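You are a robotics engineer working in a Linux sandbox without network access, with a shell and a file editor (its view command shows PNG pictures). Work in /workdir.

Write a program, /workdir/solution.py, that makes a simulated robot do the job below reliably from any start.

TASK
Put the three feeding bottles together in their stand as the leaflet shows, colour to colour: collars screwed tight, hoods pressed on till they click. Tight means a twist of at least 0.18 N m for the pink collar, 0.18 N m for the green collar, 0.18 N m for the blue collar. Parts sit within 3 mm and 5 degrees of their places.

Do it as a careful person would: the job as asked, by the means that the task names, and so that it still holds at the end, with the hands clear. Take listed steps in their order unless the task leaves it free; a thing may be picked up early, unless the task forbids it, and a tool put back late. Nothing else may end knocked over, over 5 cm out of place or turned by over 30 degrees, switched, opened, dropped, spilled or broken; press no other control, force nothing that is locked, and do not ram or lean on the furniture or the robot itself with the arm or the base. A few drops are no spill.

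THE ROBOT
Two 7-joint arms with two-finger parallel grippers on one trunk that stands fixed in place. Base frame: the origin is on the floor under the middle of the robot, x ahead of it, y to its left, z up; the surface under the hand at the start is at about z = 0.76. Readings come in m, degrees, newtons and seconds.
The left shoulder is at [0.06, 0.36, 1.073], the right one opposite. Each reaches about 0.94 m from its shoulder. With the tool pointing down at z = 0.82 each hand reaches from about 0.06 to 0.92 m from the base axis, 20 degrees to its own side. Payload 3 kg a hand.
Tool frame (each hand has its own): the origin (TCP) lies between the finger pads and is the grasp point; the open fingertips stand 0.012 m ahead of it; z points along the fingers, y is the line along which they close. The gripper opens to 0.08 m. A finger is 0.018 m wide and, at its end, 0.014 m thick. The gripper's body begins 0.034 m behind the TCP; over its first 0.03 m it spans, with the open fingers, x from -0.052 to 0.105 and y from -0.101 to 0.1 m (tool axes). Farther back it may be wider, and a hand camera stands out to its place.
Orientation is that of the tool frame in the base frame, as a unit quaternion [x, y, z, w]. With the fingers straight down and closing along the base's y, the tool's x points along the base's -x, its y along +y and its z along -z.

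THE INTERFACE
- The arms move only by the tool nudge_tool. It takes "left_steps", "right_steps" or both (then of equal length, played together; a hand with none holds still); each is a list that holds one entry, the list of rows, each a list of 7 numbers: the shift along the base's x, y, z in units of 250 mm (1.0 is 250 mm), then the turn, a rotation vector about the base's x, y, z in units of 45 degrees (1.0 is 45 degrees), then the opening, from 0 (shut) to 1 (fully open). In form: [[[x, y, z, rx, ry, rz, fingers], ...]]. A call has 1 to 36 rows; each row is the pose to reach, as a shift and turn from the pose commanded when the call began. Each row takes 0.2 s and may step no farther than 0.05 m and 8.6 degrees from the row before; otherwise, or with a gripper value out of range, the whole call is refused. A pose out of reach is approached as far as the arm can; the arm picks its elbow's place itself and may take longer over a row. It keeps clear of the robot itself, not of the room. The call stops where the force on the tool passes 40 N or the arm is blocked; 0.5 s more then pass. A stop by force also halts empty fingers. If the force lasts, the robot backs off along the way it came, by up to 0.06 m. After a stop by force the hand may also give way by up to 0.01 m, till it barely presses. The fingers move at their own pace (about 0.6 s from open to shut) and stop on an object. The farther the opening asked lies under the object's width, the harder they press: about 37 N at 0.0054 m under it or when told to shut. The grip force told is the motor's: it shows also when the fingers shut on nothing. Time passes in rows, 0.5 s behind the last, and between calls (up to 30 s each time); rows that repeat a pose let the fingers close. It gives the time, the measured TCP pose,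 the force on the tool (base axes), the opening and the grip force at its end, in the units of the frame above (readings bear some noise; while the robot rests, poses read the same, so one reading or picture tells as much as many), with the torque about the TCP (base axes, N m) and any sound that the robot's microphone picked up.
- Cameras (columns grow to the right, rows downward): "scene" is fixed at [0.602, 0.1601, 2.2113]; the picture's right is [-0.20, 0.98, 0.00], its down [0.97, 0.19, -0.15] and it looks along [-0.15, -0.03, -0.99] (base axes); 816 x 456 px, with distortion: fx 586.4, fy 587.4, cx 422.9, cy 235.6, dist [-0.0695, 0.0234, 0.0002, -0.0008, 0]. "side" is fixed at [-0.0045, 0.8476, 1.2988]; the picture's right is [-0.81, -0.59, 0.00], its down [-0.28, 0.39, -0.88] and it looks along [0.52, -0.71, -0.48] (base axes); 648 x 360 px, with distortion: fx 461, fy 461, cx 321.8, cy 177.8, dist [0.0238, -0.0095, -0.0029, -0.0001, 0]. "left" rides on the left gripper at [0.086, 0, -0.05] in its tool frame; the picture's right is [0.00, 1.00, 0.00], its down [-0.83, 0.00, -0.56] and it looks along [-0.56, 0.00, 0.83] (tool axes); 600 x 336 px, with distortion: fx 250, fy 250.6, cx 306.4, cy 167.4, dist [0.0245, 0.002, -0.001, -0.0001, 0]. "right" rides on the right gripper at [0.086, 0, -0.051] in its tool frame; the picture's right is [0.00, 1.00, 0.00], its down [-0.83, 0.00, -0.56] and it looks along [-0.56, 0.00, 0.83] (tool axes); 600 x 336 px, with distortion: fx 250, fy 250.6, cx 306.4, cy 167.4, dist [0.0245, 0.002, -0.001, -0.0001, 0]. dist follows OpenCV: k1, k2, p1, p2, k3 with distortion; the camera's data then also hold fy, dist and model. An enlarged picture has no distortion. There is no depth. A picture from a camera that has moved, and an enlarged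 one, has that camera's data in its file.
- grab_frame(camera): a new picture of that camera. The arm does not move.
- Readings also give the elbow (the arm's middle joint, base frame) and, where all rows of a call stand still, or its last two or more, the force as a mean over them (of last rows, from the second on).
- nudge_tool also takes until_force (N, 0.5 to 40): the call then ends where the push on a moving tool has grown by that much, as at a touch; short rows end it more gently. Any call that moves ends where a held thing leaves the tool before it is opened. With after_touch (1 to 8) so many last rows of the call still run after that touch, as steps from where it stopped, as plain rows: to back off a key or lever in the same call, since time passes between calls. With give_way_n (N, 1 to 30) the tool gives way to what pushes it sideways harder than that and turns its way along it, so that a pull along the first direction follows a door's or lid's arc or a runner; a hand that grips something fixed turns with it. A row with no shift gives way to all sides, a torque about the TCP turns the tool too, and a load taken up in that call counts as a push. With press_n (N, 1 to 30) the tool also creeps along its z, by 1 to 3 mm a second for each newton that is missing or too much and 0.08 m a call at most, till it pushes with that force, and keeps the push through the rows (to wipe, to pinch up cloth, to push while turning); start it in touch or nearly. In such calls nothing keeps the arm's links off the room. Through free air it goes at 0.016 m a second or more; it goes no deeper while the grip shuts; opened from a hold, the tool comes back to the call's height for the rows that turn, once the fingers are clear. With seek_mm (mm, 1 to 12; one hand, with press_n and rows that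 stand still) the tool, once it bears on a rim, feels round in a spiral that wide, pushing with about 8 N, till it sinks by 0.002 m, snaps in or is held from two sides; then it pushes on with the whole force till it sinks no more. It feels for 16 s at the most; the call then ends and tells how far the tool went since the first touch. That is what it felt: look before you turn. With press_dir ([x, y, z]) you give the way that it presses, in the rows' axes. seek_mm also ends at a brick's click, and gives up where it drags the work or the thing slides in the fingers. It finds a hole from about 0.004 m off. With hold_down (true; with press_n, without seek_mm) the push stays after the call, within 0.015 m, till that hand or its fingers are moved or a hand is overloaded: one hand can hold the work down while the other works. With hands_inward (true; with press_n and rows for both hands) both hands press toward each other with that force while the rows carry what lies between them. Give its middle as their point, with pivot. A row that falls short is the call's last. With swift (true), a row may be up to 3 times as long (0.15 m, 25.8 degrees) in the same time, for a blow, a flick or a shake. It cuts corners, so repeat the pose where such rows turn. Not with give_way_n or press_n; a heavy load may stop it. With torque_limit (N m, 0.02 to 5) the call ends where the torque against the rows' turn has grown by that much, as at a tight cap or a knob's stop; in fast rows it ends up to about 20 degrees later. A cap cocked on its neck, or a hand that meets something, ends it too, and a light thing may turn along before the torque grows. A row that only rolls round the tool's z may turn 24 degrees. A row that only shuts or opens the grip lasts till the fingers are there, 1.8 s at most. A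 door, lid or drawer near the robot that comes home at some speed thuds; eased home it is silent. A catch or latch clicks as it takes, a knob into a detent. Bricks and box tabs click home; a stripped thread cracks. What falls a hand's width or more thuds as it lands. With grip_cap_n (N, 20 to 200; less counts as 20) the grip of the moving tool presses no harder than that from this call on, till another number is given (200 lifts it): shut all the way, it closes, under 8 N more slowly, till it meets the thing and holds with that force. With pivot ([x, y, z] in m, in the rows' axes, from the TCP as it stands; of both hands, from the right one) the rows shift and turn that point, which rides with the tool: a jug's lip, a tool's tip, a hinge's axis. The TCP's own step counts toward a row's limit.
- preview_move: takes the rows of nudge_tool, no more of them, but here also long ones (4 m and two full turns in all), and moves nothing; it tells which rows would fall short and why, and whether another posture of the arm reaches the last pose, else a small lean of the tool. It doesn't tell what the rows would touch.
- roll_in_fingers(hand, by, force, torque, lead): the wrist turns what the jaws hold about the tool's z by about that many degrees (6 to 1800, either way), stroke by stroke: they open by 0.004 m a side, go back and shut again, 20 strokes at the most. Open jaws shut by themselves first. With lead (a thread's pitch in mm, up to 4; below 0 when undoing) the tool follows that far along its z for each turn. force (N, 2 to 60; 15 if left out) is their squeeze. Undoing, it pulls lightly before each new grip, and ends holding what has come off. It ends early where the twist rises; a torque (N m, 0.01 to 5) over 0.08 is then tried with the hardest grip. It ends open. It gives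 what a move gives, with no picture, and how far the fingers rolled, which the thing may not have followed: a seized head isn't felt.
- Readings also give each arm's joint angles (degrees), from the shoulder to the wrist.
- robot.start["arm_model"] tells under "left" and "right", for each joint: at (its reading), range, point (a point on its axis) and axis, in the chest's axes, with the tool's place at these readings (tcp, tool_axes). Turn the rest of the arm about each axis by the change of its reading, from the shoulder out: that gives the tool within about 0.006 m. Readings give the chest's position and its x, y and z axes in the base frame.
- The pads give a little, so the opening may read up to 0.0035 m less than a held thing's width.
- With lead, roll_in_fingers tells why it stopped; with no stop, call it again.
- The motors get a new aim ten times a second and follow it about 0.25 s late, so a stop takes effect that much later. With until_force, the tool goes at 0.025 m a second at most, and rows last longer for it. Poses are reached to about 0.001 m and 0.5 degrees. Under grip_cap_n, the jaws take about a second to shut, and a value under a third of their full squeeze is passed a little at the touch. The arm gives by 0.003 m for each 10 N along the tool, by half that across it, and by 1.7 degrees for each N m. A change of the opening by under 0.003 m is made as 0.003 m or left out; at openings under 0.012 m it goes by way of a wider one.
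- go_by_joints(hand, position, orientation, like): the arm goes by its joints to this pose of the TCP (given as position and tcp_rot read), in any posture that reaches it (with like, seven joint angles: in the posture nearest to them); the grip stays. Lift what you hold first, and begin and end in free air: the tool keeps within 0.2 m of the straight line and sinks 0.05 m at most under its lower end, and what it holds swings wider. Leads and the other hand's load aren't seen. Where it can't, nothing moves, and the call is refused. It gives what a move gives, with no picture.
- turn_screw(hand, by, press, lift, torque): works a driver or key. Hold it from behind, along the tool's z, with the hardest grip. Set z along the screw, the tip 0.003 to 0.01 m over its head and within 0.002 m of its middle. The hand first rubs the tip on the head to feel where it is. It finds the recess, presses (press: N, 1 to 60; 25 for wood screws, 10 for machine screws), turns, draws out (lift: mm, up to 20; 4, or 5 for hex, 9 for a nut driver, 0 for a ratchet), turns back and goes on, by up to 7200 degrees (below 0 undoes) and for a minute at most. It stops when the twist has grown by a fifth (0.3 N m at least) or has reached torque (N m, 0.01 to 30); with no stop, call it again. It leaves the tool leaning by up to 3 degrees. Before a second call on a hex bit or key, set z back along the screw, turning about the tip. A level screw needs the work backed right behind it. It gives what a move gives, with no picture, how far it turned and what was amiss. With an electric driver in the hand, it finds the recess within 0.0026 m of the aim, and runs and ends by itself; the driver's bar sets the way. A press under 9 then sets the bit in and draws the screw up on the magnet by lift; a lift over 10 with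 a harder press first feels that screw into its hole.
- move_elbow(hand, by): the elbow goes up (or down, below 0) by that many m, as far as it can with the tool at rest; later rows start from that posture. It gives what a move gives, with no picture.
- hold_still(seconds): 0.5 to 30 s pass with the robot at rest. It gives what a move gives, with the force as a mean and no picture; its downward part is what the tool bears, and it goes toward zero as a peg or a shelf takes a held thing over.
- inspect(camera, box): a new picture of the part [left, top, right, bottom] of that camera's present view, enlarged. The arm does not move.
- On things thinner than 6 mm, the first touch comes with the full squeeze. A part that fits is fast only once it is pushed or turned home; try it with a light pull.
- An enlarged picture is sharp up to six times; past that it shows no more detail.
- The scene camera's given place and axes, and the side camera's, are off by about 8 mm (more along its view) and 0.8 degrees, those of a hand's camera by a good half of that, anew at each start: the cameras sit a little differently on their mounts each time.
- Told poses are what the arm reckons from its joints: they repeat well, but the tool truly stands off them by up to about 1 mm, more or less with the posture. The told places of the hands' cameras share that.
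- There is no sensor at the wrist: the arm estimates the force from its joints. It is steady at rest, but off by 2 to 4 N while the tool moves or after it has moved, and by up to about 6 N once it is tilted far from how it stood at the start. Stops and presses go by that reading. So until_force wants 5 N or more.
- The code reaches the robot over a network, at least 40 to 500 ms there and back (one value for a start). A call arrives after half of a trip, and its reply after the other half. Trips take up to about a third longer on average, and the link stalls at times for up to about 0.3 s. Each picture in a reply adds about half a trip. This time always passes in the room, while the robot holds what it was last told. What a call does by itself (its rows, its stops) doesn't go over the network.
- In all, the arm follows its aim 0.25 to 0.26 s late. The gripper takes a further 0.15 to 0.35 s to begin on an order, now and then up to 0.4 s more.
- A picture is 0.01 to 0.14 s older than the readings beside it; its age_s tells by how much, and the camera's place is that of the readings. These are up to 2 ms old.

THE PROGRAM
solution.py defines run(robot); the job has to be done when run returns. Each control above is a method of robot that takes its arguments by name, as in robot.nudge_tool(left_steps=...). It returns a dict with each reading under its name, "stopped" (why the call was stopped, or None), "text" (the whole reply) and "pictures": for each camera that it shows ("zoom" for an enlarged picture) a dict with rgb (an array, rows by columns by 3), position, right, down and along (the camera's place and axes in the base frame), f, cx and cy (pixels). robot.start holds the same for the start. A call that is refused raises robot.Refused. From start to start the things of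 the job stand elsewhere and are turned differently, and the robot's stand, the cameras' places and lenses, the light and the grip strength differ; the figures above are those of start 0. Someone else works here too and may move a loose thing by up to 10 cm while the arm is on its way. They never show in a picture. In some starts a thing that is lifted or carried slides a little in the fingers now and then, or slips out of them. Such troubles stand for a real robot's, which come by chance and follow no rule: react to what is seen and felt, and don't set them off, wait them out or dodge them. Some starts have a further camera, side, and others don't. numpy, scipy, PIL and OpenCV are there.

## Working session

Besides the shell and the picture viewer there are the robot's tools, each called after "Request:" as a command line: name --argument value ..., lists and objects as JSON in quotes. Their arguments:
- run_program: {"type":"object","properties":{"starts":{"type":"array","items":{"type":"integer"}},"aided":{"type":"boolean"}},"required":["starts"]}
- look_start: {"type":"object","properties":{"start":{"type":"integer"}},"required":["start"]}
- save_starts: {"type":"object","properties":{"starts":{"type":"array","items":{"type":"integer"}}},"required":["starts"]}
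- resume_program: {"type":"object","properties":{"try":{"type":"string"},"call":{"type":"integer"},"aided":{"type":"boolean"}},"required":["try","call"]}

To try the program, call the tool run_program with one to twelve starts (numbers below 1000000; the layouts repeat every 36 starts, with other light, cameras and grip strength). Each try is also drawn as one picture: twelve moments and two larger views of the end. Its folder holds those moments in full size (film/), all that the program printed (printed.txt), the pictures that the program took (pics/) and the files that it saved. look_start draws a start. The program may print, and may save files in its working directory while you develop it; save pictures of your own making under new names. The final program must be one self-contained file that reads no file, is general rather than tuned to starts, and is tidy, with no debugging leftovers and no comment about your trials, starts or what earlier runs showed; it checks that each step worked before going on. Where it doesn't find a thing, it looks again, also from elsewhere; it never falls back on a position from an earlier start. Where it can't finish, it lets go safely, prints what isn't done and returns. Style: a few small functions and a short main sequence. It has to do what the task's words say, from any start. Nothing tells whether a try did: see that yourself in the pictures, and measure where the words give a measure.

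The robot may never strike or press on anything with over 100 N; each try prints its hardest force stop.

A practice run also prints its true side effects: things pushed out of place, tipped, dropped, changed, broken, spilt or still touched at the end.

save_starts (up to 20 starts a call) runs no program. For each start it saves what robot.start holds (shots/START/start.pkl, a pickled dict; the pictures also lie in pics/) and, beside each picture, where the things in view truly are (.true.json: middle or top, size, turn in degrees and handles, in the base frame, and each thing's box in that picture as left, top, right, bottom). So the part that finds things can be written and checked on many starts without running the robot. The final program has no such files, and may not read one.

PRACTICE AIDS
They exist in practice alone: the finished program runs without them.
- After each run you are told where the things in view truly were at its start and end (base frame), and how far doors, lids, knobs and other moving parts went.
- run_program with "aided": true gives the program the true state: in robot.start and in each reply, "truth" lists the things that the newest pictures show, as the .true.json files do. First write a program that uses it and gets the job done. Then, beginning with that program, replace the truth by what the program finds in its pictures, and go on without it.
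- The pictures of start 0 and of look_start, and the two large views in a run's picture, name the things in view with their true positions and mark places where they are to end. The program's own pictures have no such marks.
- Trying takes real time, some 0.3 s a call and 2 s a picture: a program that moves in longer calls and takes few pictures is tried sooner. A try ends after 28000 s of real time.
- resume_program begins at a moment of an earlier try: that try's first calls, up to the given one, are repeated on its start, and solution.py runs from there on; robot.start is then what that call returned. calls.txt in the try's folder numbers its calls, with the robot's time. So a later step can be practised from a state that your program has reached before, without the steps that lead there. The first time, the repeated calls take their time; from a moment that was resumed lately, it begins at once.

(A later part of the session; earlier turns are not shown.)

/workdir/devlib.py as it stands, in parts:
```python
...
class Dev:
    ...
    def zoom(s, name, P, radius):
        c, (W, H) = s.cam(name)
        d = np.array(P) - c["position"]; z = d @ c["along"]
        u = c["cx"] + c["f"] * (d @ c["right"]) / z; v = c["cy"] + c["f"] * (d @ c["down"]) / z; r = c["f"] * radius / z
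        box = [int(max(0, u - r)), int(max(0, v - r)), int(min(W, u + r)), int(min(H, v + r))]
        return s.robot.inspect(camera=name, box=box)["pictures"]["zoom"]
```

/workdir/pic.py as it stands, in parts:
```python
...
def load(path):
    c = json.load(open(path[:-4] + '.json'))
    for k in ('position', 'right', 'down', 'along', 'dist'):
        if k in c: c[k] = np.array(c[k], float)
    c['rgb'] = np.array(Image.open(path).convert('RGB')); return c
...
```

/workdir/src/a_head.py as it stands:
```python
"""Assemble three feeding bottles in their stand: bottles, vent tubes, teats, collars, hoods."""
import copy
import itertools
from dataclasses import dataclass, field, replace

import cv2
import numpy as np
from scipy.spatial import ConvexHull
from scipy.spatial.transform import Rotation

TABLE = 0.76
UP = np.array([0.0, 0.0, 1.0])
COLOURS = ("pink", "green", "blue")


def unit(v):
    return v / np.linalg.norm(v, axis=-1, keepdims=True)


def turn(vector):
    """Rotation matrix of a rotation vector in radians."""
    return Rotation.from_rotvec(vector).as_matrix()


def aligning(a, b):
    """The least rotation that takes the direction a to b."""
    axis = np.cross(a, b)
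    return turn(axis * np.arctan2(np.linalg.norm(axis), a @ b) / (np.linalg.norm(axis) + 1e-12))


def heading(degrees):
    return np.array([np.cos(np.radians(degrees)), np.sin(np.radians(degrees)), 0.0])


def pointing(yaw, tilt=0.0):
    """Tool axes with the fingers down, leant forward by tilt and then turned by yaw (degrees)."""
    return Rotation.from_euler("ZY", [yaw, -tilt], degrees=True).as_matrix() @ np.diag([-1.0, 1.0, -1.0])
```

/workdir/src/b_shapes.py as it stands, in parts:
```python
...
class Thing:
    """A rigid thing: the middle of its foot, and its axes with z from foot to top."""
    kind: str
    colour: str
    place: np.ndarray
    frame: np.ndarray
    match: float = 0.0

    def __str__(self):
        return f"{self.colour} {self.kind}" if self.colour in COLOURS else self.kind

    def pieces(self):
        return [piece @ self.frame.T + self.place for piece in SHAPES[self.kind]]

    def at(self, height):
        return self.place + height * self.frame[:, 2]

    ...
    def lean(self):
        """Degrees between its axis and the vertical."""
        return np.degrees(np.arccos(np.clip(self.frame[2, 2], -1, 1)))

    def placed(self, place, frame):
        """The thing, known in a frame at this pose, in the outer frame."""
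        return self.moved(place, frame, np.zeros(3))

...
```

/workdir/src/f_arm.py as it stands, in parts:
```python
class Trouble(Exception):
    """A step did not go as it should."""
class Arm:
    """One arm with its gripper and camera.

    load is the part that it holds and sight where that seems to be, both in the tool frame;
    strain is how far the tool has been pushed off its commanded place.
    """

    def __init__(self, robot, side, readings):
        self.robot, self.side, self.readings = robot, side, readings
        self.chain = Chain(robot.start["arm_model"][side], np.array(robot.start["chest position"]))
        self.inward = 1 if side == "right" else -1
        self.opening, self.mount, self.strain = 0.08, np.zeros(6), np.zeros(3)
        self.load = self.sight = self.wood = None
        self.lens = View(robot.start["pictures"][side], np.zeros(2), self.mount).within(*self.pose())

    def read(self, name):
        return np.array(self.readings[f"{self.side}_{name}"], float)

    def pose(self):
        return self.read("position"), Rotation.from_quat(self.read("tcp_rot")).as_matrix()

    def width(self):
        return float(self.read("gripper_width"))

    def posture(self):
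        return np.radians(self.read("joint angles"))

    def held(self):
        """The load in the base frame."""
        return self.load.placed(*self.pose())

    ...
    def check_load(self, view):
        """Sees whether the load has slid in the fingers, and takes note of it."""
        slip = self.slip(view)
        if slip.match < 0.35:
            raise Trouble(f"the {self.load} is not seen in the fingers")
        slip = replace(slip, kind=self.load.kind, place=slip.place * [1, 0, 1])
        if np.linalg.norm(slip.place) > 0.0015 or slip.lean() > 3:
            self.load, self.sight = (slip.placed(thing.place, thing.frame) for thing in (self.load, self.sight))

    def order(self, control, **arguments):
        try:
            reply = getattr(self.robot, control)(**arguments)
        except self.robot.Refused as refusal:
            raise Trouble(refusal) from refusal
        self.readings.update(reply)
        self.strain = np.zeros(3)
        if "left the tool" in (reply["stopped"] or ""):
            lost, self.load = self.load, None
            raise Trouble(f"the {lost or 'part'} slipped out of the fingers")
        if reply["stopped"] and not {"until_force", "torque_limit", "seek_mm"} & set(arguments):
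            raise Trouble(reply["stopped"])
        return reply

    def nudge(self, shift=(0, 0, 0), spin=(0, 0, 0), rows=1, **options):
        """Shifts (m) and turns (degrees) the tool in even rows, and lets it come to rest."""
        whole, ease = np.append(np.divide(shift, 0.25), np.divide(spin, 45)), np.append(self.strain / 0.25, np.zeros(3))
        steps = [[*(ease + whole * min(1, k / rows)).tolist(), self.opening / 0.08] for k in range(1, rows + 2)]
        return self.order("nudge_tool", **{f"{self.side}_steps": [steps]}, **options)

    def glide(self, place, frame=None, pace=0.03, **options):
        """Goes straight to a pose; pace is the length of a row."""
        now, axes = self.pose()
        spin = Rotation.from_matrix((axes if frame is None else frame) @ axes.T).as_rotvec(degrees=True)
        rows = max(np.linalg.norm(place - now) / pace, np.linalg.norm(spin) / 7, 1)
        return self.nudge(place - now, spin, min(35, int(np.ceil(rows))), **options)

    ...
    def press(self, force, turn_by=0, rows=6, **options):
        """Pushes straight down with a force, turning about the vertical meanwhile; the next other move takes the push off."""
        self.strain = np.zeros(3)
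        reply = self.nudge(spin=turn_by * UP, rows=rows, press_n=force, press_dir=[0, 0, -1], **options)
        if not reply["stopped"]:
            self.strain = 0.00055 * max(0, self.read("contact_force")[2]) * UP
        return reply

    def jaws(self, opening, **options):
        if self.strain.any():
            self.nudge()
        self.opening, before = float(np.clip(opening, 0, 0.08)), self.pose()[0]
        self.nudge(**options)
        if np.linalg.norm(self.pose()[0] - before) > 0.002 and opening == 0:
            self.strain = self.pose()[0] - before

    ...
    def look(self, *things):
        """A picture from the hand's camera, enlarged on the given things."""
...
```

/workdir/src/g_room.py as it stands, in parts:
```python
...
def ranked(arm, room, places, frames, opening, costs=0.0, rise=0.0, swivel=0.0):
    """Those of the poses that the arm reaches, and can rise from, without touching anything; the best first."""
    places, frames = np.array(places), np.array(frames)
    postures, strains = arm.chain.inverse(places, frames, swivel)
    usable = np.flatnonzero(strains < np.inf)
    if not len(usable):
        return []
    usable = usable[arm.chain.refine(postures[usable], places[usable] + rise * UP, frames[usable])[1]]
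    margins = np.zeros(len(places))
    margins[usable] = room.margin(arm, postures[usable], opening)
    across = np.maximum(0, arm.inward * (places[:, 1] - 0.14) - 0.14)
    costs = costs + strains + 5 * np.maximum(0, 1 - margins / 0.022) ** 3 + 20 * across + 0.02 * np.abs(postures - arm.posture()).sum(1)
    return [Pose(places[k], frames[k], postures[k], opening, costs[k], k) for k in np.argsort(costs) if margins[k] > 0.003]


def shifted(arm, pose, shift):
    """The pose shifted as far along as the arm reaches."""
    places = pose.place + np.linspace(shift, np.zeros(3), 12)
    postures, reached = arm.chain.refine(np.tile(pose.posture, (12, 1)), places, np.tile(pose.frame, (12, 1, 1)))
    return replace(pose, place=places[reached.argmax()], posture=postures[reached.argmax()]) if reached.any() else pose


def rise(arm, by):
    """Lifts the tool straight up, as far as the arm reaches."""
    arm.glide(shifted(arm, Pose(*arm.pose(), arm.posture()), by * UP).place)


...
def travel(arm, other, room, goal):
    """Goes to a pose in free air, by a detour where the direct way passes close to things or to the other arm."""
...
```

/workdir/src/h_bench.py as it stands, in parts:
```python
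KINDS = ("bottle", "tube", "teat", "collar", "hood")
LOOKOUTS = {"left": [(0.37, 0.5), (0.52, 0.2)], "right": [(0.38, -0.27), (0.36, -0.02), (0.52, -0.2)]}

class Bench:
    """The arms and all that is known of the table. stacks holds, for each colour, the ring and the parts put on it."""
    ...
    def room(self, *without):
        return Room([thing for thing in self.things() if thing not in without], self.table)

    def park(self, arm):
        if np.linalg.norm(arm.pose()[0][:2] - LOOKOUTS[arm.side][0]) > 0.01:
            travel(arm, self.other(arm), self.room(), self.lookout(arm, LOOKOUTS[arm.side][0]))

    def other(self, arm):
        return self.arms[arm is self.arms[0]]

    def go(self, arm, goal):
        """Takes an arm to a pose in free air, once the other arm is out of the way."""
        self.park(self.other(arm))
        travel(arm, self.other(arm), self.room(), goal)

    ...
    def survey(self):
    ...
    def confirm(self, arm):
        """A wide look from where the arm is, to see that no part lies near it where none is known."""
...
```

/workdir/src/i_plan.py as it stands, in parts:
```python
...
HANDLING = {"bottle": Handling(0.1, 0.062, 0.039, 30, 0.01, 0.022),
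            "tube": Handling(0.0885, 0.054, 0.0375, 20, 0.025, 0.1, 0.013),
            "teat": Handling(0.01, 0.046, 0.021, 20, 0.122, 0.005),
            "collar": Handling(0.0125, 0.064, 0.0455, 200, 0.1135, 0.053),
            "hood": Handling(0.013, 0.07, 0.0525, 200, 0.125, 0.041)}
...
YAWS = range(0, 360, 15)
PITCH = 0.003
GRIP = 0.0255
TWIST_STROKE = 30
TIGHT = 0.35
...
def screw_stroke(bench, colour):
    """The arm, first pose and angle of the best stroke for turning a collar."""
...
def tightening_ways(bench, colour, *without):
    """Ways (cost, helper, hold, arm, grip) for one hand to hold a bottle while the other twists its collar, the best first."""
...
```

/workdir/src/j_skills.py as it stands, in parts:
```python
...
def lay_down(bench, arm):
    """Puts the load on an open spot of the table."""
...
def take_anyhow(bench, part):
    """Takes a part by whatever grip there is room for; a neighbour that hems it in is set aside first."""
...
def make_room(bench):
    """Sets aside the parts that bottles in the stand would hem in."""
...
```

```bash
cd /workdir && grep -n "== screw_on\|== tighten\|== add" runs/028_start0/trace.txt | head -30; awk '/== screw_on pink/{f=1} f&&/== screw_on green/{exit} f' runs/028_start0/trace.txt | cut -c1-170 | tail -75
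```

```text
33:  26   38.6 == add pink bottle
64:  46   75.1 == add green bottle
96:  67  103.2 == add blue bottle
128:  88  133.0 == add pink tube
159: 108  168.4 == add green tube
220: 150  240.9 == add blue tube
278: 191  309.0 == add pink teat
309: 211  338.5 == add green teat
340: 231  366.5 == add blue teat
371: 251  394.2 == screw_on pink
372: 251  394.2 == add pink collar
430: 298  469.0 == screw_on green
431: 298  469.0 == add green collar
497: 353  561.8 == screw_on blue
498: 353  561.8 == add blue collar
564: 408  655.3 == tighten pink
642: 484  797.9 == tighten green
678: 518  862.8 == tighten blue
697: 533  883.9 == tighten blue
716: 548  906.9 == tighten blue
735: 563  929.6 == tighten blue
754: 578  950.9 == tighten blue
773: 593  971.1 == tighten blue
780: 597  980.5 == add pink hood
814: 620 1016.5 == add green hood
 251  394.2 == screw_on pink
 251  394.2 == add pink collar
 251  394.2 == pick right pink collar cost 0.0 open 0.064
 252  397.1   r go  [0.7045, -0.1918, 0.9845] F [-1.3, 1.5, 0.6] Tz 0.04  w 0.046 
 253  397.1 look 78 right confirm
 254  398.9   r jaws  [0.7045, -0.192, 0.9842] F [0.2, 1.5, 0.5] Tz 0.01  w 0.064 
 255  400.8   r pick  [0.7047, -0.1926, 0.8404] F [-0.5, -0.4, 0.7] Tz 0.08  w 0.064 
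 256  400.8 look 79 right pick
 256  400.8    fit pick pink collar moved [-1.1, 0.4, 0.0] turned 0.0 match 0.99 [0.7036, -0.1917, 0.7697]
 257  402.1   r pick  [0.7038, -0.1914, 0.8247] F [0.6, -0.8, -0.1] Tz 0.08  w 0.064 
 258  404.8   r pick  [0.704, -0.1915, 0.7843] F [-0.9, 0.1, 1.4] Tz 0.22  w 0.064 
 259  406.8   r jaws  [0.704, -0.1916, 0.7843] F [-0.8, 0.1, 1.4] Tz 0.21  w 0.0469 
 260  406.8 look 80 right hold
 260  406.8    fit slip pink collar moved [0.6, 0.1, 0.8] turned 0.5 match 0.94 [0.0006, 0.0001, 0.0105]
 261  409.4   r rise  [0.7033, -0.1916, 0.9837] F [0.0, -0.5, -0.2] Tz 0.0  w 0.0469 
 261  409.4 == line_up right pink
 262  411.6   r go  [0.4799, 0.0175, 1.2006] F [0.8, -1.1, -0.4] Tz 0.13  w 0.0469 
 263  413.6   r go  [0.5495, 0.2083, 1.0209] F [1.6, -1.4, 1.2] Tz 0.06  w 0.0469 
 264  413.6 look 81 right confirm
 264  413.6    fit slip pink collar moved [-0.2, 0.3, 0.3] turned 0.3 match 0.95 [-0.0002, 0.0003, 0.0099]
 265  415.4   r line_up  [0.5492, 0.2082, 0.9762] F [0.3, -0.9, -0.9] Tz 0.01  w 0.0469 
 266  415.4 look 82 right line_up
 266  415.4    fit slip pink collar moved [-0.5, 0.2, 0.0] turned 0.5 match 0.95 [-0.0005, 0.0002, 0.0097]
 266  415.4    fit note_top teat moved [-0.2, -0.0, 0.0] turned 0.0 match 1.00 [0.5493, 0.208, 0.9041]
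 267  416.8   r line_up  [0.5491, 0.208, 0.9584] F [-0.3, 0.1, -1.0] Tz 0.05  w 0.0469 
 267  416.8 == lower right
 268  420.1   r touch  [0.5488, 0.2077, 0.904] F [-0.4, -0.1, 1.6] Tz 0.09  w 0.0469 stopped in row 13 (right hand): the force on the tool changed by as much as was asked
 269  421.4   r jaws  [0.5489, 0.2078, 0.904] F [-0.4, -0.6, 1.1] Tz 0.09  w 0.0639 
 270  422.9   r rise  [0.5497, 0.208, 0.9843] F [-1.4, -1.0, 0.1] Tz 0.04  w 0.0639 
 271  425.0   r go  [0.5494, 0.208, 0.9845] F [-0.9, -0.1, -0.7] Tz 0.15  w 0.0639 
 272  425.0 look 83 right confirm
 273  426.4   r jaws  [0.5493, 0.2081, 0.9847] F [-0.9, 0.0, -0.7] Tz 0.15  w 0.0639 
 274  427.9   r screw_on  [0.5485, 0.2068, 0.9087] F [1.0, -1.0, -0.2] Tz 0.08  w 0.0639 
 275  429.0   r take_collar  [0.5494, 0.2081, 0.9058] F [0.4, 0.5, 1.4] Tz 0.06  w 0.0639 
 276  431.0   r jaws  [0.5494, 0.2081, 0.9057] F [0.7, 0.6, 1.5] Tz 0.06  w 0.0462 
 277  434.1   r press {'press_n': 24} [0.5493, 0.2105, 0.9025] F [-3.5, 0.1, 22.3] Tz 0.24 -0.1 w 0.0459 
 278  435.2   r relax  [0.549, 0.2095, 0.9028] F [-0.5, 3.1, 4.5] Tz 0.27  w 0.0459 
 279  436.9   r jaws  [0.5491, 0.2093, 0.9029] F [-0.3, 1.3, 0.2] Tz 0.21  w 0.0639 
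 280  439.4   r release_collar  [0.5495, 0.208, 0.9021] F [0.0, -1.7, -0.2] Tz 0.02  w 0.0639 
 281  440.5   r take_collar  [0.5488, 0.2076, 0.9036] F [0.6, -1.4, 0.2] Tz -0.06  w 0.0639 
 282  442.5   r jaws  [0.5487, 0.2077, 0.9035] F [0.9, -1.1, 0.5] Tz -0.04  w 0.0469 
 283  445.6   r press {'press_n': 24} [0.549, 0.2106, 0.9006] F [-4.4, -2.0, 24.9] Tz 0.0 0.0 w 0.0469 
 284  446.6   r relax  [0.5485, 0.2088, 0.9006] F [1.0, 3.6, 3.3] Tz 0.07  w 0.0469 
 285  448.1   r jaws  [0.5491, 0.2078, 0.9] F [0.2, -0.1, 4.2] Tz 0.09  w 0.0639 
 286  450.6   r release_collar  [0.5482, 0.2068, 0.9019] F [-3.2, -0.2, 4.4] Tz 0.09  w 0.064 
 287  451.7   r take_collar  [0.5496, 0.2081, 0.9025] F [-1.7, 0.0, 2.4] Tz 0.09  w 0.064 
 288  453.7   r jaws  [0.55, 0.2093, 0.9064] F [-1.5, -1.5, 9.0] Tz 0.04  w 0.042 
 289  455.6   r jaws  [0.5498, 0.2092, 0.9065] F [1.1, -1.0, 1.7] Tz 0.03  w 0.064 
 290  456.7   r take_collar  [0.5484, 0.2066, 0.8938] F [-0.2, -0.4, -0.2] Tz 0.11  w 0.064 
 291  458.7   r jaws  [0.5484, 0.2065, 0.894] F [-0.6, -0.8, -0.1] Tz 0.11  w 0.0488 
 292  461.8   r press {'press_n': 24} [0.5517, 0.2091, 0.8892] F [3.1, 0.1, 22.5] Tz -0.01 -0.05 w 0.0475 
 293  462.9   r relax  [0.5492, 0.2076, 0.8901] F [1.5, 0.9, 5.7] Tz 0.02  w 0.0475 
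 294  464.8   r jaws  [0.5491, 0.2076, 0.8904] F [0.4, -1.0, 1.7] Tz 0.04  w 0.0645 
 295  465.9   r release_collar  [0.5486, 0.2069, 0.8898] F [2.5, -1.6, 3.0] Tz 0.04  w 0.0645 
 296  467.4   r rise  [0.5485, 0.2066, 0.9681] F [-2.1, 0.7, -0.7] Tz -0.05  w 0.0645 
 296  467.4 == verify right pink
 297  469.0   r go  [0.5489, 0.2073, 1.0064] F [0.4, 0.8, -1.1] Tz -0.04  w 0.0645 
 298  469.0 look 84 right verify
 298  469.0    fit verify nipple moved [-0.8, 2.6, 0.0] turned 0.0 match 0.96 [0.5482, 0.2102, 0.9096]
```

```bash
cd /workdir && sed -n '398,428p;490,510p;578,590p' runs/028_start12/trace.txt | cut -c1-170; grep -n "press\|jaws\|take_collar" runs/028_start0/trace.txt | sed -n '62,140p' | cut -c1-150 | grep -v "w 0.06[34]"
```

```text
 269  455.1   r press {'press_n': 12} [0.4755, 0.1379, 0.9036] F [0.4, -1.4, 12.0] Tz 0.06 0.09 w 0.0469 
 270  456.3   r relax  [0.4745, 0.1368, 0.9038] F [1.4, 0.2, 1.9] Tz 0.05  w 0.0469 
 271  457.7   r jaws  [0.4743, 0.1366, 0.9033] F [1.2, -0.4, -0.3] Tz 0.08  w 0.0639 
 272  459.2   r rise  [0.4739, 0.1364, 0.9829] F [0.0, 0.3, -1.2] Tz 0.02  w 0.0639 
 273  464.0   r go  [0.4744, 0.1361, 0.9841] F [0.7, 0.0, 0.0] Tz 0.03  w 0.0639 
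 274  464.0 look 83 right confirm
 275  465.5   r jaws  [0.4742, 0.1362, 0.984] F [0.7, -0.2, 0.1] Tz 0.02  w 0.0639 
 276  467.1   r screw_on  [0.4738, 0.1364, 0.9092] F [0.5, 0.6, -0.8] Tz 0.18  w 0.0639 
 277  468.3   r take_collar  [0.4738, 0.1366, 0.9051] F [0.4, 0.2, -0.6] Tz 0.24  w 0.0639 
 278  470.3   r jaws  [0.4739, 0.1367, 0.9052] F [0.4, 0.3, -0.6] Tz 0.24  w 0.0469 
 279  473.5   r press {'press_n': 24} [0.4771, 0.1371, 0.9012] F [-1.0, -4.6, 24.2] Tz 0.01 0.08 w 0.0469 
 280  474.6   r relax  [0.4747, 0.1365, 0.9015] F [0.8, -0.5, 1.3] Tz -0.04  w 0.0469 
 281  476.2   r jaws  [0.4742, 0.1366, 0.9006] F [-0.9, -0.5, -1.4] Tz 0.05  w 0.0639 
 282  478.8   r release_collar  [0.4746, 0.1367, 0.9028] F [-0.5, -0.6, -0.8] Tz -0.03  w 0.0639 
 283  479.9   r take_collar  [0.4736, 0.1369, 0.9031] F [-0.4, -0.6, -0.6] Tz -0.03  w 0.0639 
 284  482.0   r jaws  [0.4737, 0.1362, 0.9042] F [-1.3, -0.7, 1.7] Tz -0.02  w 0.0459 
 285  485.2   r press {'press_n': 24} [0.4757, 0.1371, 0.8995] F [-1.3, -4.2, 23.0] Tz 0.1 0.13 w 0.0457 
 286  486.3   r relax  [0.4746, 0.1364, 0.8998] F [1.8, -0.3, 0.9] Tz 0.11  w 0.0457 
 287  487.9   r jaws  [0.4739, 0.1364, 0.8988] F [1.1, 0.6, -0.9] Tz 0.1  w 0.0638 
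 288  490.5   r release_collar  [0.4737, 0.1362, 0.9008] F [0.5, -1.2, 0.0] Tz 0.11  w 0.0638 
 289  491.6   r take_collar  [0.4741, 0.1364, 0.9022] F [1.1, -1.6, -0.6] Tz 0.02  w 0.0638 
 290  493.7   r jaws  [0.4741, 0.1364, 0.9021] F [1.1, -1.6, -0.6] Tz 0.01  w 0.0469 
 291  496.9   r press {'press_n': 24} [0.4766, 0.1369, 0.8979] F [-0.6, -5.3, 23.6] Tz 0.18 0.09 w 0.0469 
 292  498.0   r relax  [0.4744, 0.1366, 0.8978] F [0.7, -0.4, 2.5] Tz 0.11  w 0.0469 
 293  499.6   r jaws  [0.4743, 0.1362, 0.8973] F [1.0, -0.7, -0.3] Tz 0.14  w 0.0639 
 294  502.1   r release_collar  [0.4744, 0.1361, 0.8996] F [0.9, 0.4, -0.8] Tz 0.0  w 0.0639 
 295  503.3   r take_collar  [0.4744, 0.1364, 0.9006] F [1.0, 0.4, -1.0] Tz -0.05  w 0.0639 
 296  505.4   r jaws  [0.4742, 0.1362, 0.9006] F [0.4, 0.3, -1.0] Tz 0.02  w 0.0456 
 297  507.3   r press {'press_n': 24} [0.4757, 0.1375, 0.8977] F [-0.5, -1.1, 0.0] Tz 0.15 0.0 w 0.0457 stopped in row 6 (right hand): the force on the tool passed its li
 297  507.3 !! stopped in row 6 (right hand): the force on the tool passed its limit at 40 N (the readings are from after the stop); the commanded pose is now the measure
 297  507.3 == recover
 346  586.0    fit note_top teat moved [-1.6, -0.7, 0.0] turned 0.0 match 0.98 [0.5542, 0.1114, 0.9041]
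 347  587.6   r line_up  [0.5547, 0.1115, 0.9588] F [1.0, 0.1, -1.1] Tz 0.09  w 0.0466 
 347  587.6 == lower right
 348  590.9   r touch  [0.555, 0.1118, 0.9043] F [1.5, -0.3, -0.2] Tz 0.07  w 0.0466 stopped in row 13 (right hand): the force on the tool changed by as much as was asked
 349  592.3   r jaws  [0.555, 0.1117, 0.9042] F [1.5, -0.3, -1.2] Tz 0.05  w 0.0636 
 350  593.9   r rise  [0.5544, 0.1119, 0.9842] F [0.0, -0.4, -0.4] Tz 0.11  w 0.0636 
 351  598.5   r go  [0.5548, 0.1114, 0.9846] F [1.0, 0.0, -0.1] Tz 0.09  w 0.0636 
 352  598.5 look 96 right confirm
 353  600.0   r jaws  [0.5547, 0.1114, 0.9845] F [1.0, 0.0, -0.1] Tz 0.07  w 0.0636 
 354  601.6   r screw_on  [0.5542, 0.1115, 0.9087] F [1.4, 0.1, -1.7] Tz 0.06  w 0.0636 
 355  602.7   r take_collar  [0.5541, 0.1117, 0.9054] F [0.5, -0.3, -1.1] Tz 0.09  w 0.0636 
 356  604.8   r jaws  [0.5541, 0.1117, 0.9055] F [0.5, -0.4, -1.1] Tz 0.08  w 0.0469 
 357  608.0   r press {'press_n': 24} [0.5568, 0.1125, 0.9013] F [-0.7, -2.8, 23.7] Tz 0.09 0.19 w 0.0469 
 358  609.2   r relax  [0.5556, 0.1116, 0.9016] F [2.6, -0.8, 2.4] Tz 0.08  w 0.0469 
 359  610.7   r jaws  [0.5546, 0.1119, 0.9013] F [1.5, 0.0, 1.7] Tz 0.11  w 0.0639 
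 360  613.3   r release_collar  [0.5554, 0.1113, 0.9023] F [0.3, -0.3, 0.4] Tz 0.03  w 0.0639 
 361  614.5   r take_collar  [0.5542, 0.1115, 0.903] F [0.3, -0.2, -1.7] Tz 0.01  w 0.0639 
 362  616.5   r jaws  [0.5534, 0.1118, 0.903] F [1.2, 0.3, -1.6] Tz 0.07  w 0.0456 
 363  619.9   r press {'press_n': 24} [0.5575, 0.1129, 0.9] F [1.3, -0.4, 1.5] Tz 0.04 0.15 w 0.0456 stopped in row 12 (right hand): the force on the tool passed its limi
 363  619.9 !! stopped in row 12 (right hand): the force on the tool passed its limit at 40 N (the readings are from after the stop); the commanded pose is now the measur
 363  619.9 == recover
 421  723.4   r go  [0.6375, 0.0896, 1.0208] F [0.2, -2.0, -0.2] Tz 0.03  w 0.0457 
 422  723.4 look 107 right confirm
 422  723.4    fit slip blue collar moved [0.3, -0.3, 0.3] turned 0.1 match 0.96 [0.0003, -0.0003, 0.0099]
 423  725.2   r line_up  [0.6391, 0.0891, 0.9769] F [-0.3, -0.5, -1.3] Tz 0.11  w 0.0457 
 424  725.2 look 108 right line_up
 424  725.2    fit slip blue collar moved [-0.0, -0.0, 0.1] turned 0.2 match 0.92 [-0.0, -0.0, 0.0098]
 424  725.2    fit note_top teat moved [-1.9, -1.2, 0.0] turned 0.0 match 1.00 [0.6359, 0.088, 0.9041]
 425  726.9   r line_up  [0.6361, 0.0877, 0.9593] F [0.8, -0.4, -0.2] Tz 0.11  w 0.0231 stopped in row 2 (right hand): the held thing left the tool; the commanded pose is
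 425  726.9 !! stopped in row 2 (right hand): the held thing left the tool; the commanded pose is now the measured one
 425  726.9 == recover
 426  728.8   r rise  [0.6359, 0.0876, 1.1003] F [0.7, -0.9, -0.3] Tz 0.03  w 0.0 
 427  732.1   r park  [0.3799, -0.2698, 1.1707] F [1.2, -1.0, -0.7] Tz -0.01  w 0.0 
 428  735.1   l go  [0.5203, 0.2009, 1.1699] F [0.8, 0.9, 0.3] Tz 0.1  w 0.0639 
469: 328  518.0   r jaws  [0.559, 0.126, 0.904] F [0.0, -0.8, -0.3] Tz 0.11  w 0.0457 
470: 329  521.1   r press {'press_n': 24} [0.5613, 0.1274, 0.9008] F [0.2, -0.9, 22.1] Tz 0.05 0.01 w 0.0457 
475: 334  529.3   r jaws  [0.5585, 0.1261, 0.9037] F [-0.2, 0.0, 2.9] Tz 0.1  w 0.0468 
476: 335  532.4   r press {'press_n': 24} [0.5603, 0.1271, 0.9012] F [-2.4, -2.6, 23.3] Tz 0.21 -0.11 w 0.0468 
481: 340  540.5   r jaws  [0.5587, 0.1247, 0.9014] F [-0.3, 0.6, -0.2] Tz 0.06  w 0.0457 
482: 341  543.6   r press {'press_n': 24} [0.5603, 0.1276, 0.8972] F [-2.4, -1.2, 23.9] Tz 0.3 0.02 w 0.0456 
487: 346  551.8   r jaws  [0.5589, 0.1252, 0.9001] F [2.3, -1.8, -2.1] Tz 0.16  w 0.0469 
488: 347  554.9   r press {'press_n': 24} [0.5605, 0.1275, 0.8982] F [-2.9, -2.0, 23.5] Tz 0.15 -0.01 w 0.0469 
508: 361  574.3   r jaws  [0.4073, 0.0918, 0.7848] F [2.8, -0.4, -0.4] Tz 0.02  w 0.0469 
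530: 377  599.4   r jaws  [0.5732, 0.0429, 0.9056] F [1.0, -1.2, 1.4] Tz 0.13  w 0.0457 
531: 378  602.5   r press {'press_n': 24} [0.5744, 0.0437, 0.9027] F [-3.4, -2.7, 22.3] Tz 0.18 -0.08 w 0.0457 
536: 383  611.0   r jaws  [0.5728, 0.043, 0.9044] F [1.0, -1.1, 0.2] Tz -0.01  w 0.0469 
537: 384  614.0   r press {'press_n': 24} [0.5736, 0.044, 0.9019] F [-5.2, -4.0, 23.9] Tz 0.15 0.05 w 0.0469 
542: 389  622.2   r jaws  [0.5734, 0.0421, 0.9022] F [-1.1, -0.2, 2.4] Tz 0.15  w 0.0456 
543: 390  625.3   r press {'press_n': 24} [0.5741, 0.044, 0.8998] F [-4.8, -2.1, 22.7] Tz -0.01 0.05 w 0.0456 
548: 395  633.5   r jaws  [0.5721, 0.0431, 0.9014] F [-0.4, -0.9, -0.3] Tz 0.24  w 0.0469 
549: 396  636.6   r press {'press_n': 24} [0.5738, 0.0441, 0.8991] F [-4.6, -4.1, 24.3] Tz 0.23 0.1 w 0.0469 
554: 401  644.8   r jaws  [0.5725, 0.0429, 0.8997] F [0.5, -0.5, -1.0] Tz 0.15  w 0.0456 
555: 402  647.9   r press {'press_n': 24} [0.5736, 0.044, 0.8978] F [-3.7, -2.0, 24.1] Tz 0.3 0.11 w 0.0456 
569: 412  662.1   l jaws  [0.3698, 0.4999, 1.1701] F [0.2, 0.5, -0.8] Tz 0.05  w 0.0723 
574: 417  673.2   l jaws  [0.5535, 0.2224, 0.8445] F [-0.5, 1.2, 1.4] Tz 0.19  w 0.0528 
577: 420  678.5   r jaws  [0.5487, 0.2103, 0.8997] F [0.8, -0.2, 1.4] Tz 0.06  w 0.0457 
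578: 421  680.2   r press {'press_n': 25} [0.5488, 0.2109, 0.8998] F [-6.0, -5.9, 24.0] Tz 0.09 0.25 w 0.0457 
579: 422  684.1   r press {'press_n': 25, 'torque_limit': 0.45} [0.5491, 0.2116, 0.8995] F [-4.2, -6.1, 26.1] Tz 0.09 0.24 w 0.0457 
584: 427  691.0   r jaws  [0.5486, 0.2094, 0.8983] F [0.5, -0.5, 2.0] Tz 0.03  w 0.0508 
587: 430  695.6   r jaws  [0.5484, 0.2104, 0.9013] F [0.7, 0.2, 0.9] Tz 0.0  w 0.0456 
588: 431  697.3   r press {'press_n': 25} [0.549, 0.2115, 0.9013] F [-4.3, -7.4, 25.3] Tz 0.05 0.23 w 0.0456 
589: 432  702.0   r press {'press_n': 25, 'torque_limit': 0.45} [0.5491, 0.212, 0.9007] F [-3.8, -6.6, 24.3] Tz 0.15 0.25 w 0.0456 
594: 437  709.2   r jaws  [0.5485, 0.2109, 0.9004] F [2.0, 0.1, -0.3] Tz 0.19  w 0.0456 
595: 438  710.9   r press {'press_n': 25} [0.5492, 0.2118, 0.9001] F [-5.0, -6.0, 27.5] Tz 0.21 0.38 w 0.0456 
596: 439  714.8   r press {'press_n': 25, 'torque_limit': 0.45} [0.5494, 0.2124, 0.8995] F [-4.7, -6.9, 24.0] Tz 0.14 0.06 w 0.0456 
601: 444  722.0   r jaws  [0.5486, 0.2103, 0.9016] F [-0.3, 0.3, 0.1] Tz 0.15  w 0.0456 
602: 445  723.7   r press {'press_n': 25} [0.5493, 0.2109, 0.9011] F [-5.7, -5.8, 24.8] Tz 0.16 0.1 w 0.0456 
603: 446  727.5   r press {'press_n': 25, 'torque_limit': 0.45} [0.5492, 0.2119, 0.9006] F [-6.4, -6.8, 25.3] Tz 0.03 0.08 w 0.0456 
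608: 451  734.3   r jaws  [0.5486, 0.2099, 0.9009] F [2.0, 0.2, 0.8] Tz 0.02  w 0.0456 
609: 452  736.0   r press {'press_n': 25} [0.5492, 0.211, 0.9006] F [-4.4, -8.6, 24.5] Tz 0.04 0.23 w 0.0456 
610: 453  739.9   r press {'press_n': 25, 'torque_limit': 0.45} [0.5491, 0.2118, 0.8998] F [-2.8, -5.5, 23.0] Tz 0.13 0.1 w 0.0456 
615: 458  747.6   r jaws  [0.5484, 0.2106, 0.9009] F [-0.1, 1.1, -0.1] Tz 0.02  w 0.0456 
616: 459  749.3   r press {'press_n': 25} [0.5488, 0.2112, 0.9006] F [-3.5, -5.8, 22.7] Tz -0.02 0.14 w 0.0456 
617: 460  754.4   r press {'press_n': 25, 'torque_limit': 0.45} [0.549, 0.2119, 0.8998] F [-5.4, -5.5, 24.0] Tz 0.15 0.03 w 0.0456 
622: 465  762.1   r jaws  [0.5485, 0.2104, 0.9002] F [0.9, -0.5, 0.3] Tz 0.05  w 0.0456 
623: 466  763.8   r press {'press_n': 25} [0.5488, 0.2115, 0.9] F [-4.4, -7.3, 24.1] Tz 0.07 0.16 w 0.0456 
624: 467  767.7   r press {'press_n': 25, 'torque_limit': 0.45} [0.5488, 0.2122, 0.8991] F [-5.9, -6.6, 25.5] Tz 0.12 0.16 w 0.0456 
```

```bash
cd /workdir && grep -h "heard\|seek" runs/02*/trace.txt | cut -c1-330 | tail -8; python3 -c "
import pic,glob
f=sorted(glob.glob('runs/028_start0/pics/*zoom.png'))[0]; c=pic.load(f); print(c['rgb'].shape,c['f'])"; sed -n '600,650p' runs/028_start12/trace.txt | cut -c1-150 | grep -v " go \| park "
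```

```text
  61  125.9   l press {'press_n': 10, 'seek_mm': 5} [0.5694, 0.1881, 0.8827] F [-3.3, 3.4, 8.0] Tz 0.03 w 0.039 
 615 1011.1   r press {'press_n': 24} [0.5499, 0.2124, 0.9084] F [-1.9, -3.0, 24.0] Tz 0.03 0.02 w 0.0525  heard: snap
 637 1045.9   r press {'press_n': 24} [0.5617, 0.1266, 0.91] F [-3.0, -3.9, 24.5] Tz 0.1 0.17 w 0.0526  heard: snap
 469  816.6   r press {'press_n': 10, 'seek_mm': 5} [0.6391, 0.0924, 0.9259] F [-1.0, -2.1, 6.4] Tz 0.06 0.07 w 0.0457 
 471  819.9   r rise  [0.6394, 0.0927, 1.0991] F [0.8, 0.7, -1.6] Tz 0.08  w 0.0457  heard: thud
(332, 600, 3) 250.4
 437  746.2 == screw_on blue
 437  746.2 == add blue collar
 437  746.2 == lay_down right
 438  746.2 look 114 right lay_down
 438  746.2    fit slip blue collar moved [-3.6, 0.0, -3.1] turned 1.2 match 0.04 [-0.0036, 0.0, 0.0065]
 438  746.2 !! the blue collar is not seen in the fingers
 438  746.2 == recover
 439  751.1   r jaws  [0.38, -0.2697, 1.1695] F [0.8, -0.7, 0.3] Tz 0.04  w 0.018 
 441  754.1 look 115 left overview
 443  757.5 look 116 left overview
 445  759.8 look 117 right overview
 447  762.2 look 118 right overview
 449  765.3 look 119 right overview
 449  765.3    fit note_parts blue collar moved [-0.5, -1.5, 3.7] turned 2.6 match 0.87 [0.6355, 0.0866, 0.8919]
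 449  765.3 == screw_on blue
 449  765.3 == add blue collar
 449  765.3 == pick right blue collar cost 0.2 open 0.064
 451  773.0 look 120 right confirm
 452  775.2   r jaws  [0.6365, 0.0861, 1.1064] F [1.1, -1.0, 0.0] Tz 0.09  w 0.0638 
 453  777.1   r pick  [0.6361, 0.0865, 0.962] F [1.5, 0.9, -1.4] Tz 0.06  w 0.0638 
 454  777.1 look 121 right pick
 454  777.1    fit pick blue collar moved [0.6, 0.8, -1.9] turned 0.2 match 0.89 [0.6362, 0.0874, 0.89]
 455  778.7   r pick  [0.6362, 0.0876, 0.9452] F [0.8, -0.2, -1.0] Tz 0.07  w 0.0638 
 456  781.5   r pick  [0.6375, 0.0876, 0.9048] F [1.1, -0.4, -0.8] Tz 0.23  w 0.0638 
 457  783.5   r jaws  [0.6376, 0.0875, 0.9049] F [0.9, -0.8, 1.9] Tz 0.23  w 0.0462 
 458  783.5 look 122 right hold
 458  783.5    fit slip blue collar moved [0.2, 0.6, 0.6] turned 0.8 match 0.78 [0.0002, 0.0006, 0.0103]
 459  786.3   r rise  [0.6373, 0.0874, 1.1042] F [0.7, -0.6, -2.0] Tz 0.05  w 0.0462 
 459  786.3 == line_up right blue
 461  788.1 look 123 right confirm
 461  788.1    fit slip blue collar moved [0.3, -0.3, -0.8] turned 0.4 match 0.78 [0.0003, -0.0003, 0.0089]
 462  789.9   r line_up  [0.6369, 0.088, 0.9756] F [0.8, -0.3, -1.4] Tz 0.2  w 0.0462 
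 463  789.9 look 124 right line_up
 463  789.9    fit slip blue collar moved [0.3, 0.0, 0.0] turned 0.2 match 0.79 [0.0003, 0.0, 0.0097]
 463  789.9    fit note_top teat moved [0.0, 0.0, 0.0] turned 0.0 match 0.00 [0.636, 0.0881, 0.9041]
 464  791.4   r line_up  [0.6368, 0.0882, 0.9602] F [0.6, -0.8, -1.0] Tz -0.02  w 0.0462 
 464  791.4 == lower right
 465  794.0   r touch  [0.6368, 0.0887, 0.9258] F [0.3, -0.5, -0.5] Tz 0.2  w 0.0462 stopped in row 9 (right hand): the force on the tool changed by a
 466  796.1   r press {'press_n': 12} [0.6371, 0.0886, 0.9251] F [-1.1, -1.6, 10.5] Tz 0.11 0.15 w 0.0461 
 467  798.3   r press {'press_n': 12} [0.637, 0.0887, 0.9249] F [0.6, -1.9, 11.1] Tz 0.01 0.13 w 0.0461 
 468  799.4   r relax  [0.6367, 0.0884, 0.9249] F [1.9, 0.0, 2.5] Tz 0.02  w 0.0459 
 469  816.6   r press {'press_n': 10, 'seek_mm': 5} [0.6391, 0.0924, 0.9259] F [-1.0, -2.1, 6.4] Tz 0.06 0.07 w 0.0457 
 470  817.8   r relax  [0.6391, 0.0921, 0.926] F [0.0, -1.1, 2.5] Tz 0.07  w 0.0457 
```

```bash
cd /workdir && cp -r src src_bak_1530 && cat > src/k_screw.py <<'EOF'
def take_collar(arm, collar, frame):
    """Shuts the jaws on the collar's upper step; their width tells if it stands higher or lower than was thought."""
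    for _ in range(7):
        arm.glide(collar.at(GRIP), frame)
        arm.jaws(0, grip_cap_n=HANDLING["collar"].squeeze)
        if 0.043 < arm.width() < 0.0495:
            return
        collar.place[2] = max(SEAT, collar.place[2] + np.interp(arm.width(), (0.03, 0.043, 0.0495), (-0.004, -0.001, 0.0015)))
        arm.jaws(HANDLING["collar"].opening)
    raise Trouble(f"the fingers get no hold on the {collar}")


def release_collar(arm, turn_back):
    arm.jaws(HANDLING["collar"].opening)
    arm.nudge(0.002 * UP, turn_back * UP, rows=1 + int(turn_back / 22))


def run_down(bench, colour):
    """Runs a collar down its thread with one hand, pushing so that the bottle does not turn along."""
    arm, start, angle = screw_stroke(bench, colour)
    collar, spare = bench.stacks[colour][-1], 0
    bench.go(arm, shifted(arm, start, 0.08 * UP))
    bench.confirm(arm)
    arm.jaws(start.opening)
    arm.glide(collar.at(GRIP + 0.004), start.frame)
    for _ in range(2000 // angle):
        take_collar(arm, collar, start.frame)
        arm.press(20, -angle, rows=angle // 15, torque_limit=1.0)
        place, frame = arm.pose()
        swept = np.degrees(Rotation.from_matrix(frame @ start.frame.T).magnitude())
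        spare = spare + swept if collar.place[2] < SEAT + 0.001 else 0
        collar.place[2] = max(SEAT, min(collar.place[2] - PITCH * swept / 360, place[2] - GRIP + 0.0032))
        release_collar(arm, swept if spare < 300 else 0)
        if spare >= 300:
            collar.worked = 1
            return rise(arm, 0.08)
    raise Trouble(f"the {collar} does not screw down")


def clear_lane(bench, colour):
    """Sets aside a part that lies where a hand has to go to hold a bottle, and gives the best way to tighten its collar."""
    ways = tightening_ways(bench, colour)
    if not ways or ways[0][0] > 3:
        for part in sorted(bench.loose, key=lambda part: np.linalg.norm(part.place - bench.stacks[colour][0].place))[:2]:
            freed = tightening_ways(bench, colour, part)
            if freed and (not ways or freed[0][0] < ways[0][0] - 1):
                lay_down(bench, take_anyhow(bench, part))
                ways = tightening_ways(bench, colour)
    if not ways:
        raise Trouble(f"no hand can hold the {colour} bottle")
    return ways[0][1:]


def hold_bottle(bench, helper, hold, bottle):
    """Comes down beside a bottle, goes in and grips its body."""
    aside = shifted(helper, hold, -0.025 * unit(hold.frame[:, 2] * [1, 1, 0]))
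    helper.jaws(hold.opening)
    travel(helper, bench.other(helper), bench.room(), shifted(helper, aside, 0.1 * UP))
    helper.glide(aside.place + 0.025 * UP, hold.frame)
    for place in ((aside.place + hold.place) / 2, hold.place):
        if helper.glide(place, hold.frame, pace=0.005, until_force=12)["stopped"]:
            raise Trouble(f"the hand met something at the {bottle}")
    helper.jaws(0, grip_cap_n=200)
    if helper.width() < 0.045:
        raise Trouble(f"the fingers get no hold on the {bottle}")


def twist(arm, helper):
    """Turns the gripped collar till it resists, lets it go, and gives the twist that both arms felt (N m)."""
    arm.press(25, rows=4, torque_limit=2)
    if not arm.press(25, -TWIST_STROKE, rows=TWIST_STROKE // 2, torque_limit=0.45)["stopped"]:
        release_collar(arm, TWIST_STROKE)
        return 0.0
    arm.press(25, rows=4, torque_limit=2)
    arm.press(25, -3.5, torque_limit=2)
    loaded = arm.read("wrist_torque")[2] - helper.read("wrist_torque")[2]
    release_collar(arm, 0)
    return (loaded - arm.read("wrist_torque")[2] + helper.read("wrist_torque")[2]) / 2


def tighten(bench, colour):
    """Twists a collar tight while the other hand holds the bottle."""
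    helper, hold, arm, grip = clear_lane(bench, colour)
    collar = bench.stacks[colour][-1]
    bench.go(arm, shifted(arm, grip, 0.28 * UP))
    bench.confirm(arm)
    arm.jaws(grip.opening)
    hold_bottle(bench, helper, hold, bench.stacks[colour][1])
    arm.glide(collar.at(GRIP + 0.03), grip.frame)
    for _ in range(25):
        take_collar(arm, collar, grip.frame)
        felt = twist(arm, helper)
        if felt > TIGHT:
            break
    rise(arm, 0.28)
    withdraw(helper)
    bench.park(helper)
    if felt <= TIGHT or collar.place[2] > SEAT + 0.0025:
        raise Trouble(f"the {collar} does not get tight on its seat")
    collar.worked = 2
    print(f"The {collar} is tight at {felt:.2f} N m.")


def withdraw(arm):
    """Opens an empty hand and takes it up, and if it slants first back, out of the work."""
    if arm.opening == 0:
        arm.jaws(arm.width() + 0.018)
    place, frame = arm.pose()
    if place[2] < 1.0:
        arm.glide(place - 0.03 * frame[:, 2])
        rise(arm, 0.1)
EOF
cat > src/m_main.py <<'EOF'
STEPS = {"place in its ring": partial(add, "bottle"), "vent tube": partial(add, "tube"), "teat": partial(add, "teat"),
         "collar": partial(add, "collar"), "screwed-down collar": run_down, "tight collar": tighten, "hood": partial(add, "hood")}


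def recover(bench):
    """Takes the hands up and out of the work, letting go of all but a load, and looks at the table anew."""
    for arm in sorted(bench.arms, key=lambda arm: -arm.pose()[0][2]):
        if not arm.load:
            withdraw(arm)
        if arm.pose()[0][2] < 1.1:
            rise(arm, 1.1 - arm.pose()[0][2])
    bench.survey()
    for arm in bench.arms:
        if arm.load and not arm.check_load(arm.look(arm.held())):
            lay_down(bench, arm)


def work(bench, given_up):
    """Does the leaflet's steps in their order, each for all three bottles, going by what is seen to be done."""
    if not any(stack[1:] for stack in bench.stacks.values()):
        make_room(bench)
    while todo := [(bench.stage(colour), colour) for colour in COLOURS if bench.stage(colour) < len(STEPS) and colour not in given_up]:
        bench.busy = stage, colour = min(todo)
        list(STEPS.values())[stage](bench, colour)


def retire(bench):
    """Puts down whatever is still held and takes both hands clear."""
    empty_hands(bench)
    for arm in sorted(bench.arms, key=lambda arm: -arm.pose()[0][2]):
        withdraw(arm)
    for arm in bench.arms:
        bench.park(arm)


def run(robot):
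    bench, troubles = Bench(robot), Counter()
    for _ in range(30):
        try:
            recover(bench)
            work(bench, {colour for (_, colour), count in troubles.items() if count > 5})
            retire(bench)
            break
        except Trouble as trouble:
            print(f"Trouble: {trouble}.")
            troubles[bench.busy] += 1
            for arm in bench.arms:
                arm.whim = 0.5 * (troubles[bench.busy] - 1)
    for colour in COLOURS:
        for name in list(STEPS)[bench.stage(colour):][:1]:
            print(f"Not done: the {colour} bottle lacks its {name} and all that comes after.")
EOF
python3 - <<'EOF'
import re
def sub(f, a, b, n=1):
    s=open(f).read(); assert s.count(a)>=1, (f,a); open(f,'w').write(s.replace(a,b) if n==0 else s.replace(a,b,n))
sub('src/a_head.py','import itertools\nfrom dataclasses import dataclass, field, replace\n','import itertools\nfrom collections import Counter\nfrom dataclasses import dataclass, replace\nfrom functools import partial\n')
sub('src/b_shapes.py','''    """A rigid thing: the middle of its foot, and its axes with z from foot to top."""''','''    """A rigid thing: the middle of its foot, and its axes with z from foot to top.

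    match is the share of its outline that was seen; worked counts the steps done on it since it was put in place.
    """''')
sub('src/b_shapes.py','    match: float = 0.0\n','    match: float = 0.0\n    worked: int = 0\n')
# arm
sub('src/f_arm.py','''    strain is how far the tool has been pushed off its commanded place.
''','''    strain is how far the tool has been pushed off its commanded place;
    whim is how much chance may sway the choice of its poses, so that a step that keeps failing is tried in other ways.
''')
sub('src/f_arm.py','        self.load = self.sight = self.wood = None\n','        self.load = self.sight = self.wood = None\n        self.whim, self.clicked = 0.0, False\n')
sub('src/f_arm.py','''        """Sees whether the load has slid in the fingers, and takes note of it."""
        slip = self.slip(view)
        if slip.match < 0.35:
            raise Trouble(f"the {self.load} is not seen in the fingers")
        slip = replace(slip, kind=self.load.kind, place=slip.place * [1, 0, 1])
        if np.linalg.norm(slip.place) > 0.0015 or slip.lean() > 3:
            self.load, self.sight = (slip.placed(thing.place, thing.frame) for thing in (self.load, self.sight))
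''','''        """Tells whether the load is seen in the fingers, and takes note if it has slid there."""
        slip = self.slip(view)
        slip = replace(slip, kind=self.load.kind, place=slip.place * [1, 0, 1])
        if slip.match > 0.35 and (np.linalg.norm(slip.place) > 0.0015 or slip.lean() > 3):
            self.load, self.sight = (slip.placed(thing.place, thing.frame) for thing in (self.load, self.sight))
        return slip.match > 0.35
''')
sub('src/f_arm.py','''        self.strain = np.zeros(3)
        if "left the tool" in (reply["stopped"] or ""):
''','''        self.strain, self.clicked = np.zeros(3), bool(self.load) and (self.clicked or "heard: snap" in reply["text"])
        if "left the tool" in (reply["stopped"] or "") or self.load and self.width() < 0.004:
''')
sub('src/g_room.py','''0.02 * np.abs(postures - arm.posture()).sum(1)
''','''0.02 * np.abs(postures - arm.posture()).sum(1)
    costs += arm.whim * np.random.random(len(costs))
''')
sub('src/h_bench.py','(0.38, -0.27)','(0.38, -0.24)')
sub('src/i_plan.py','PITCH = 0.003\n','SEAT = TABLE + HANDLING["collar"].seat\nPITCH = 0.003\n')
EOF
grep -n "heard" runs/028_start0/trace.txt | head -3; grep -n "check_load" src/*
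```

```text
806: 615 1011.1   r press {'press_n': 24} [0.5499, 0.2124, 0.9084] F [-1.9, -3.0, 24.0] Tz 0.03 0.02 w 0.0525  heard: snap
839: 637 1045.9   r press {'press_n': 24} [0.5617, 0.1266, 0.91] F [-3.0, -3.9, 24.5] Tz 0.1 0.17 w 0.0526  heard: snap
src/f_arm.py:54:    def check_load(self, view):
src/j_skills.py:33:    arm.check_load(arm.look(arm.held()))
src/j_skills.py:131:    arm.check_load(bench.confirm(arm))
src/j_skills.py:140:        arm.check_load(view)
src/m_main.py:14:        if arm.load and not arm.check_load(arm.look(arm.held())):
```

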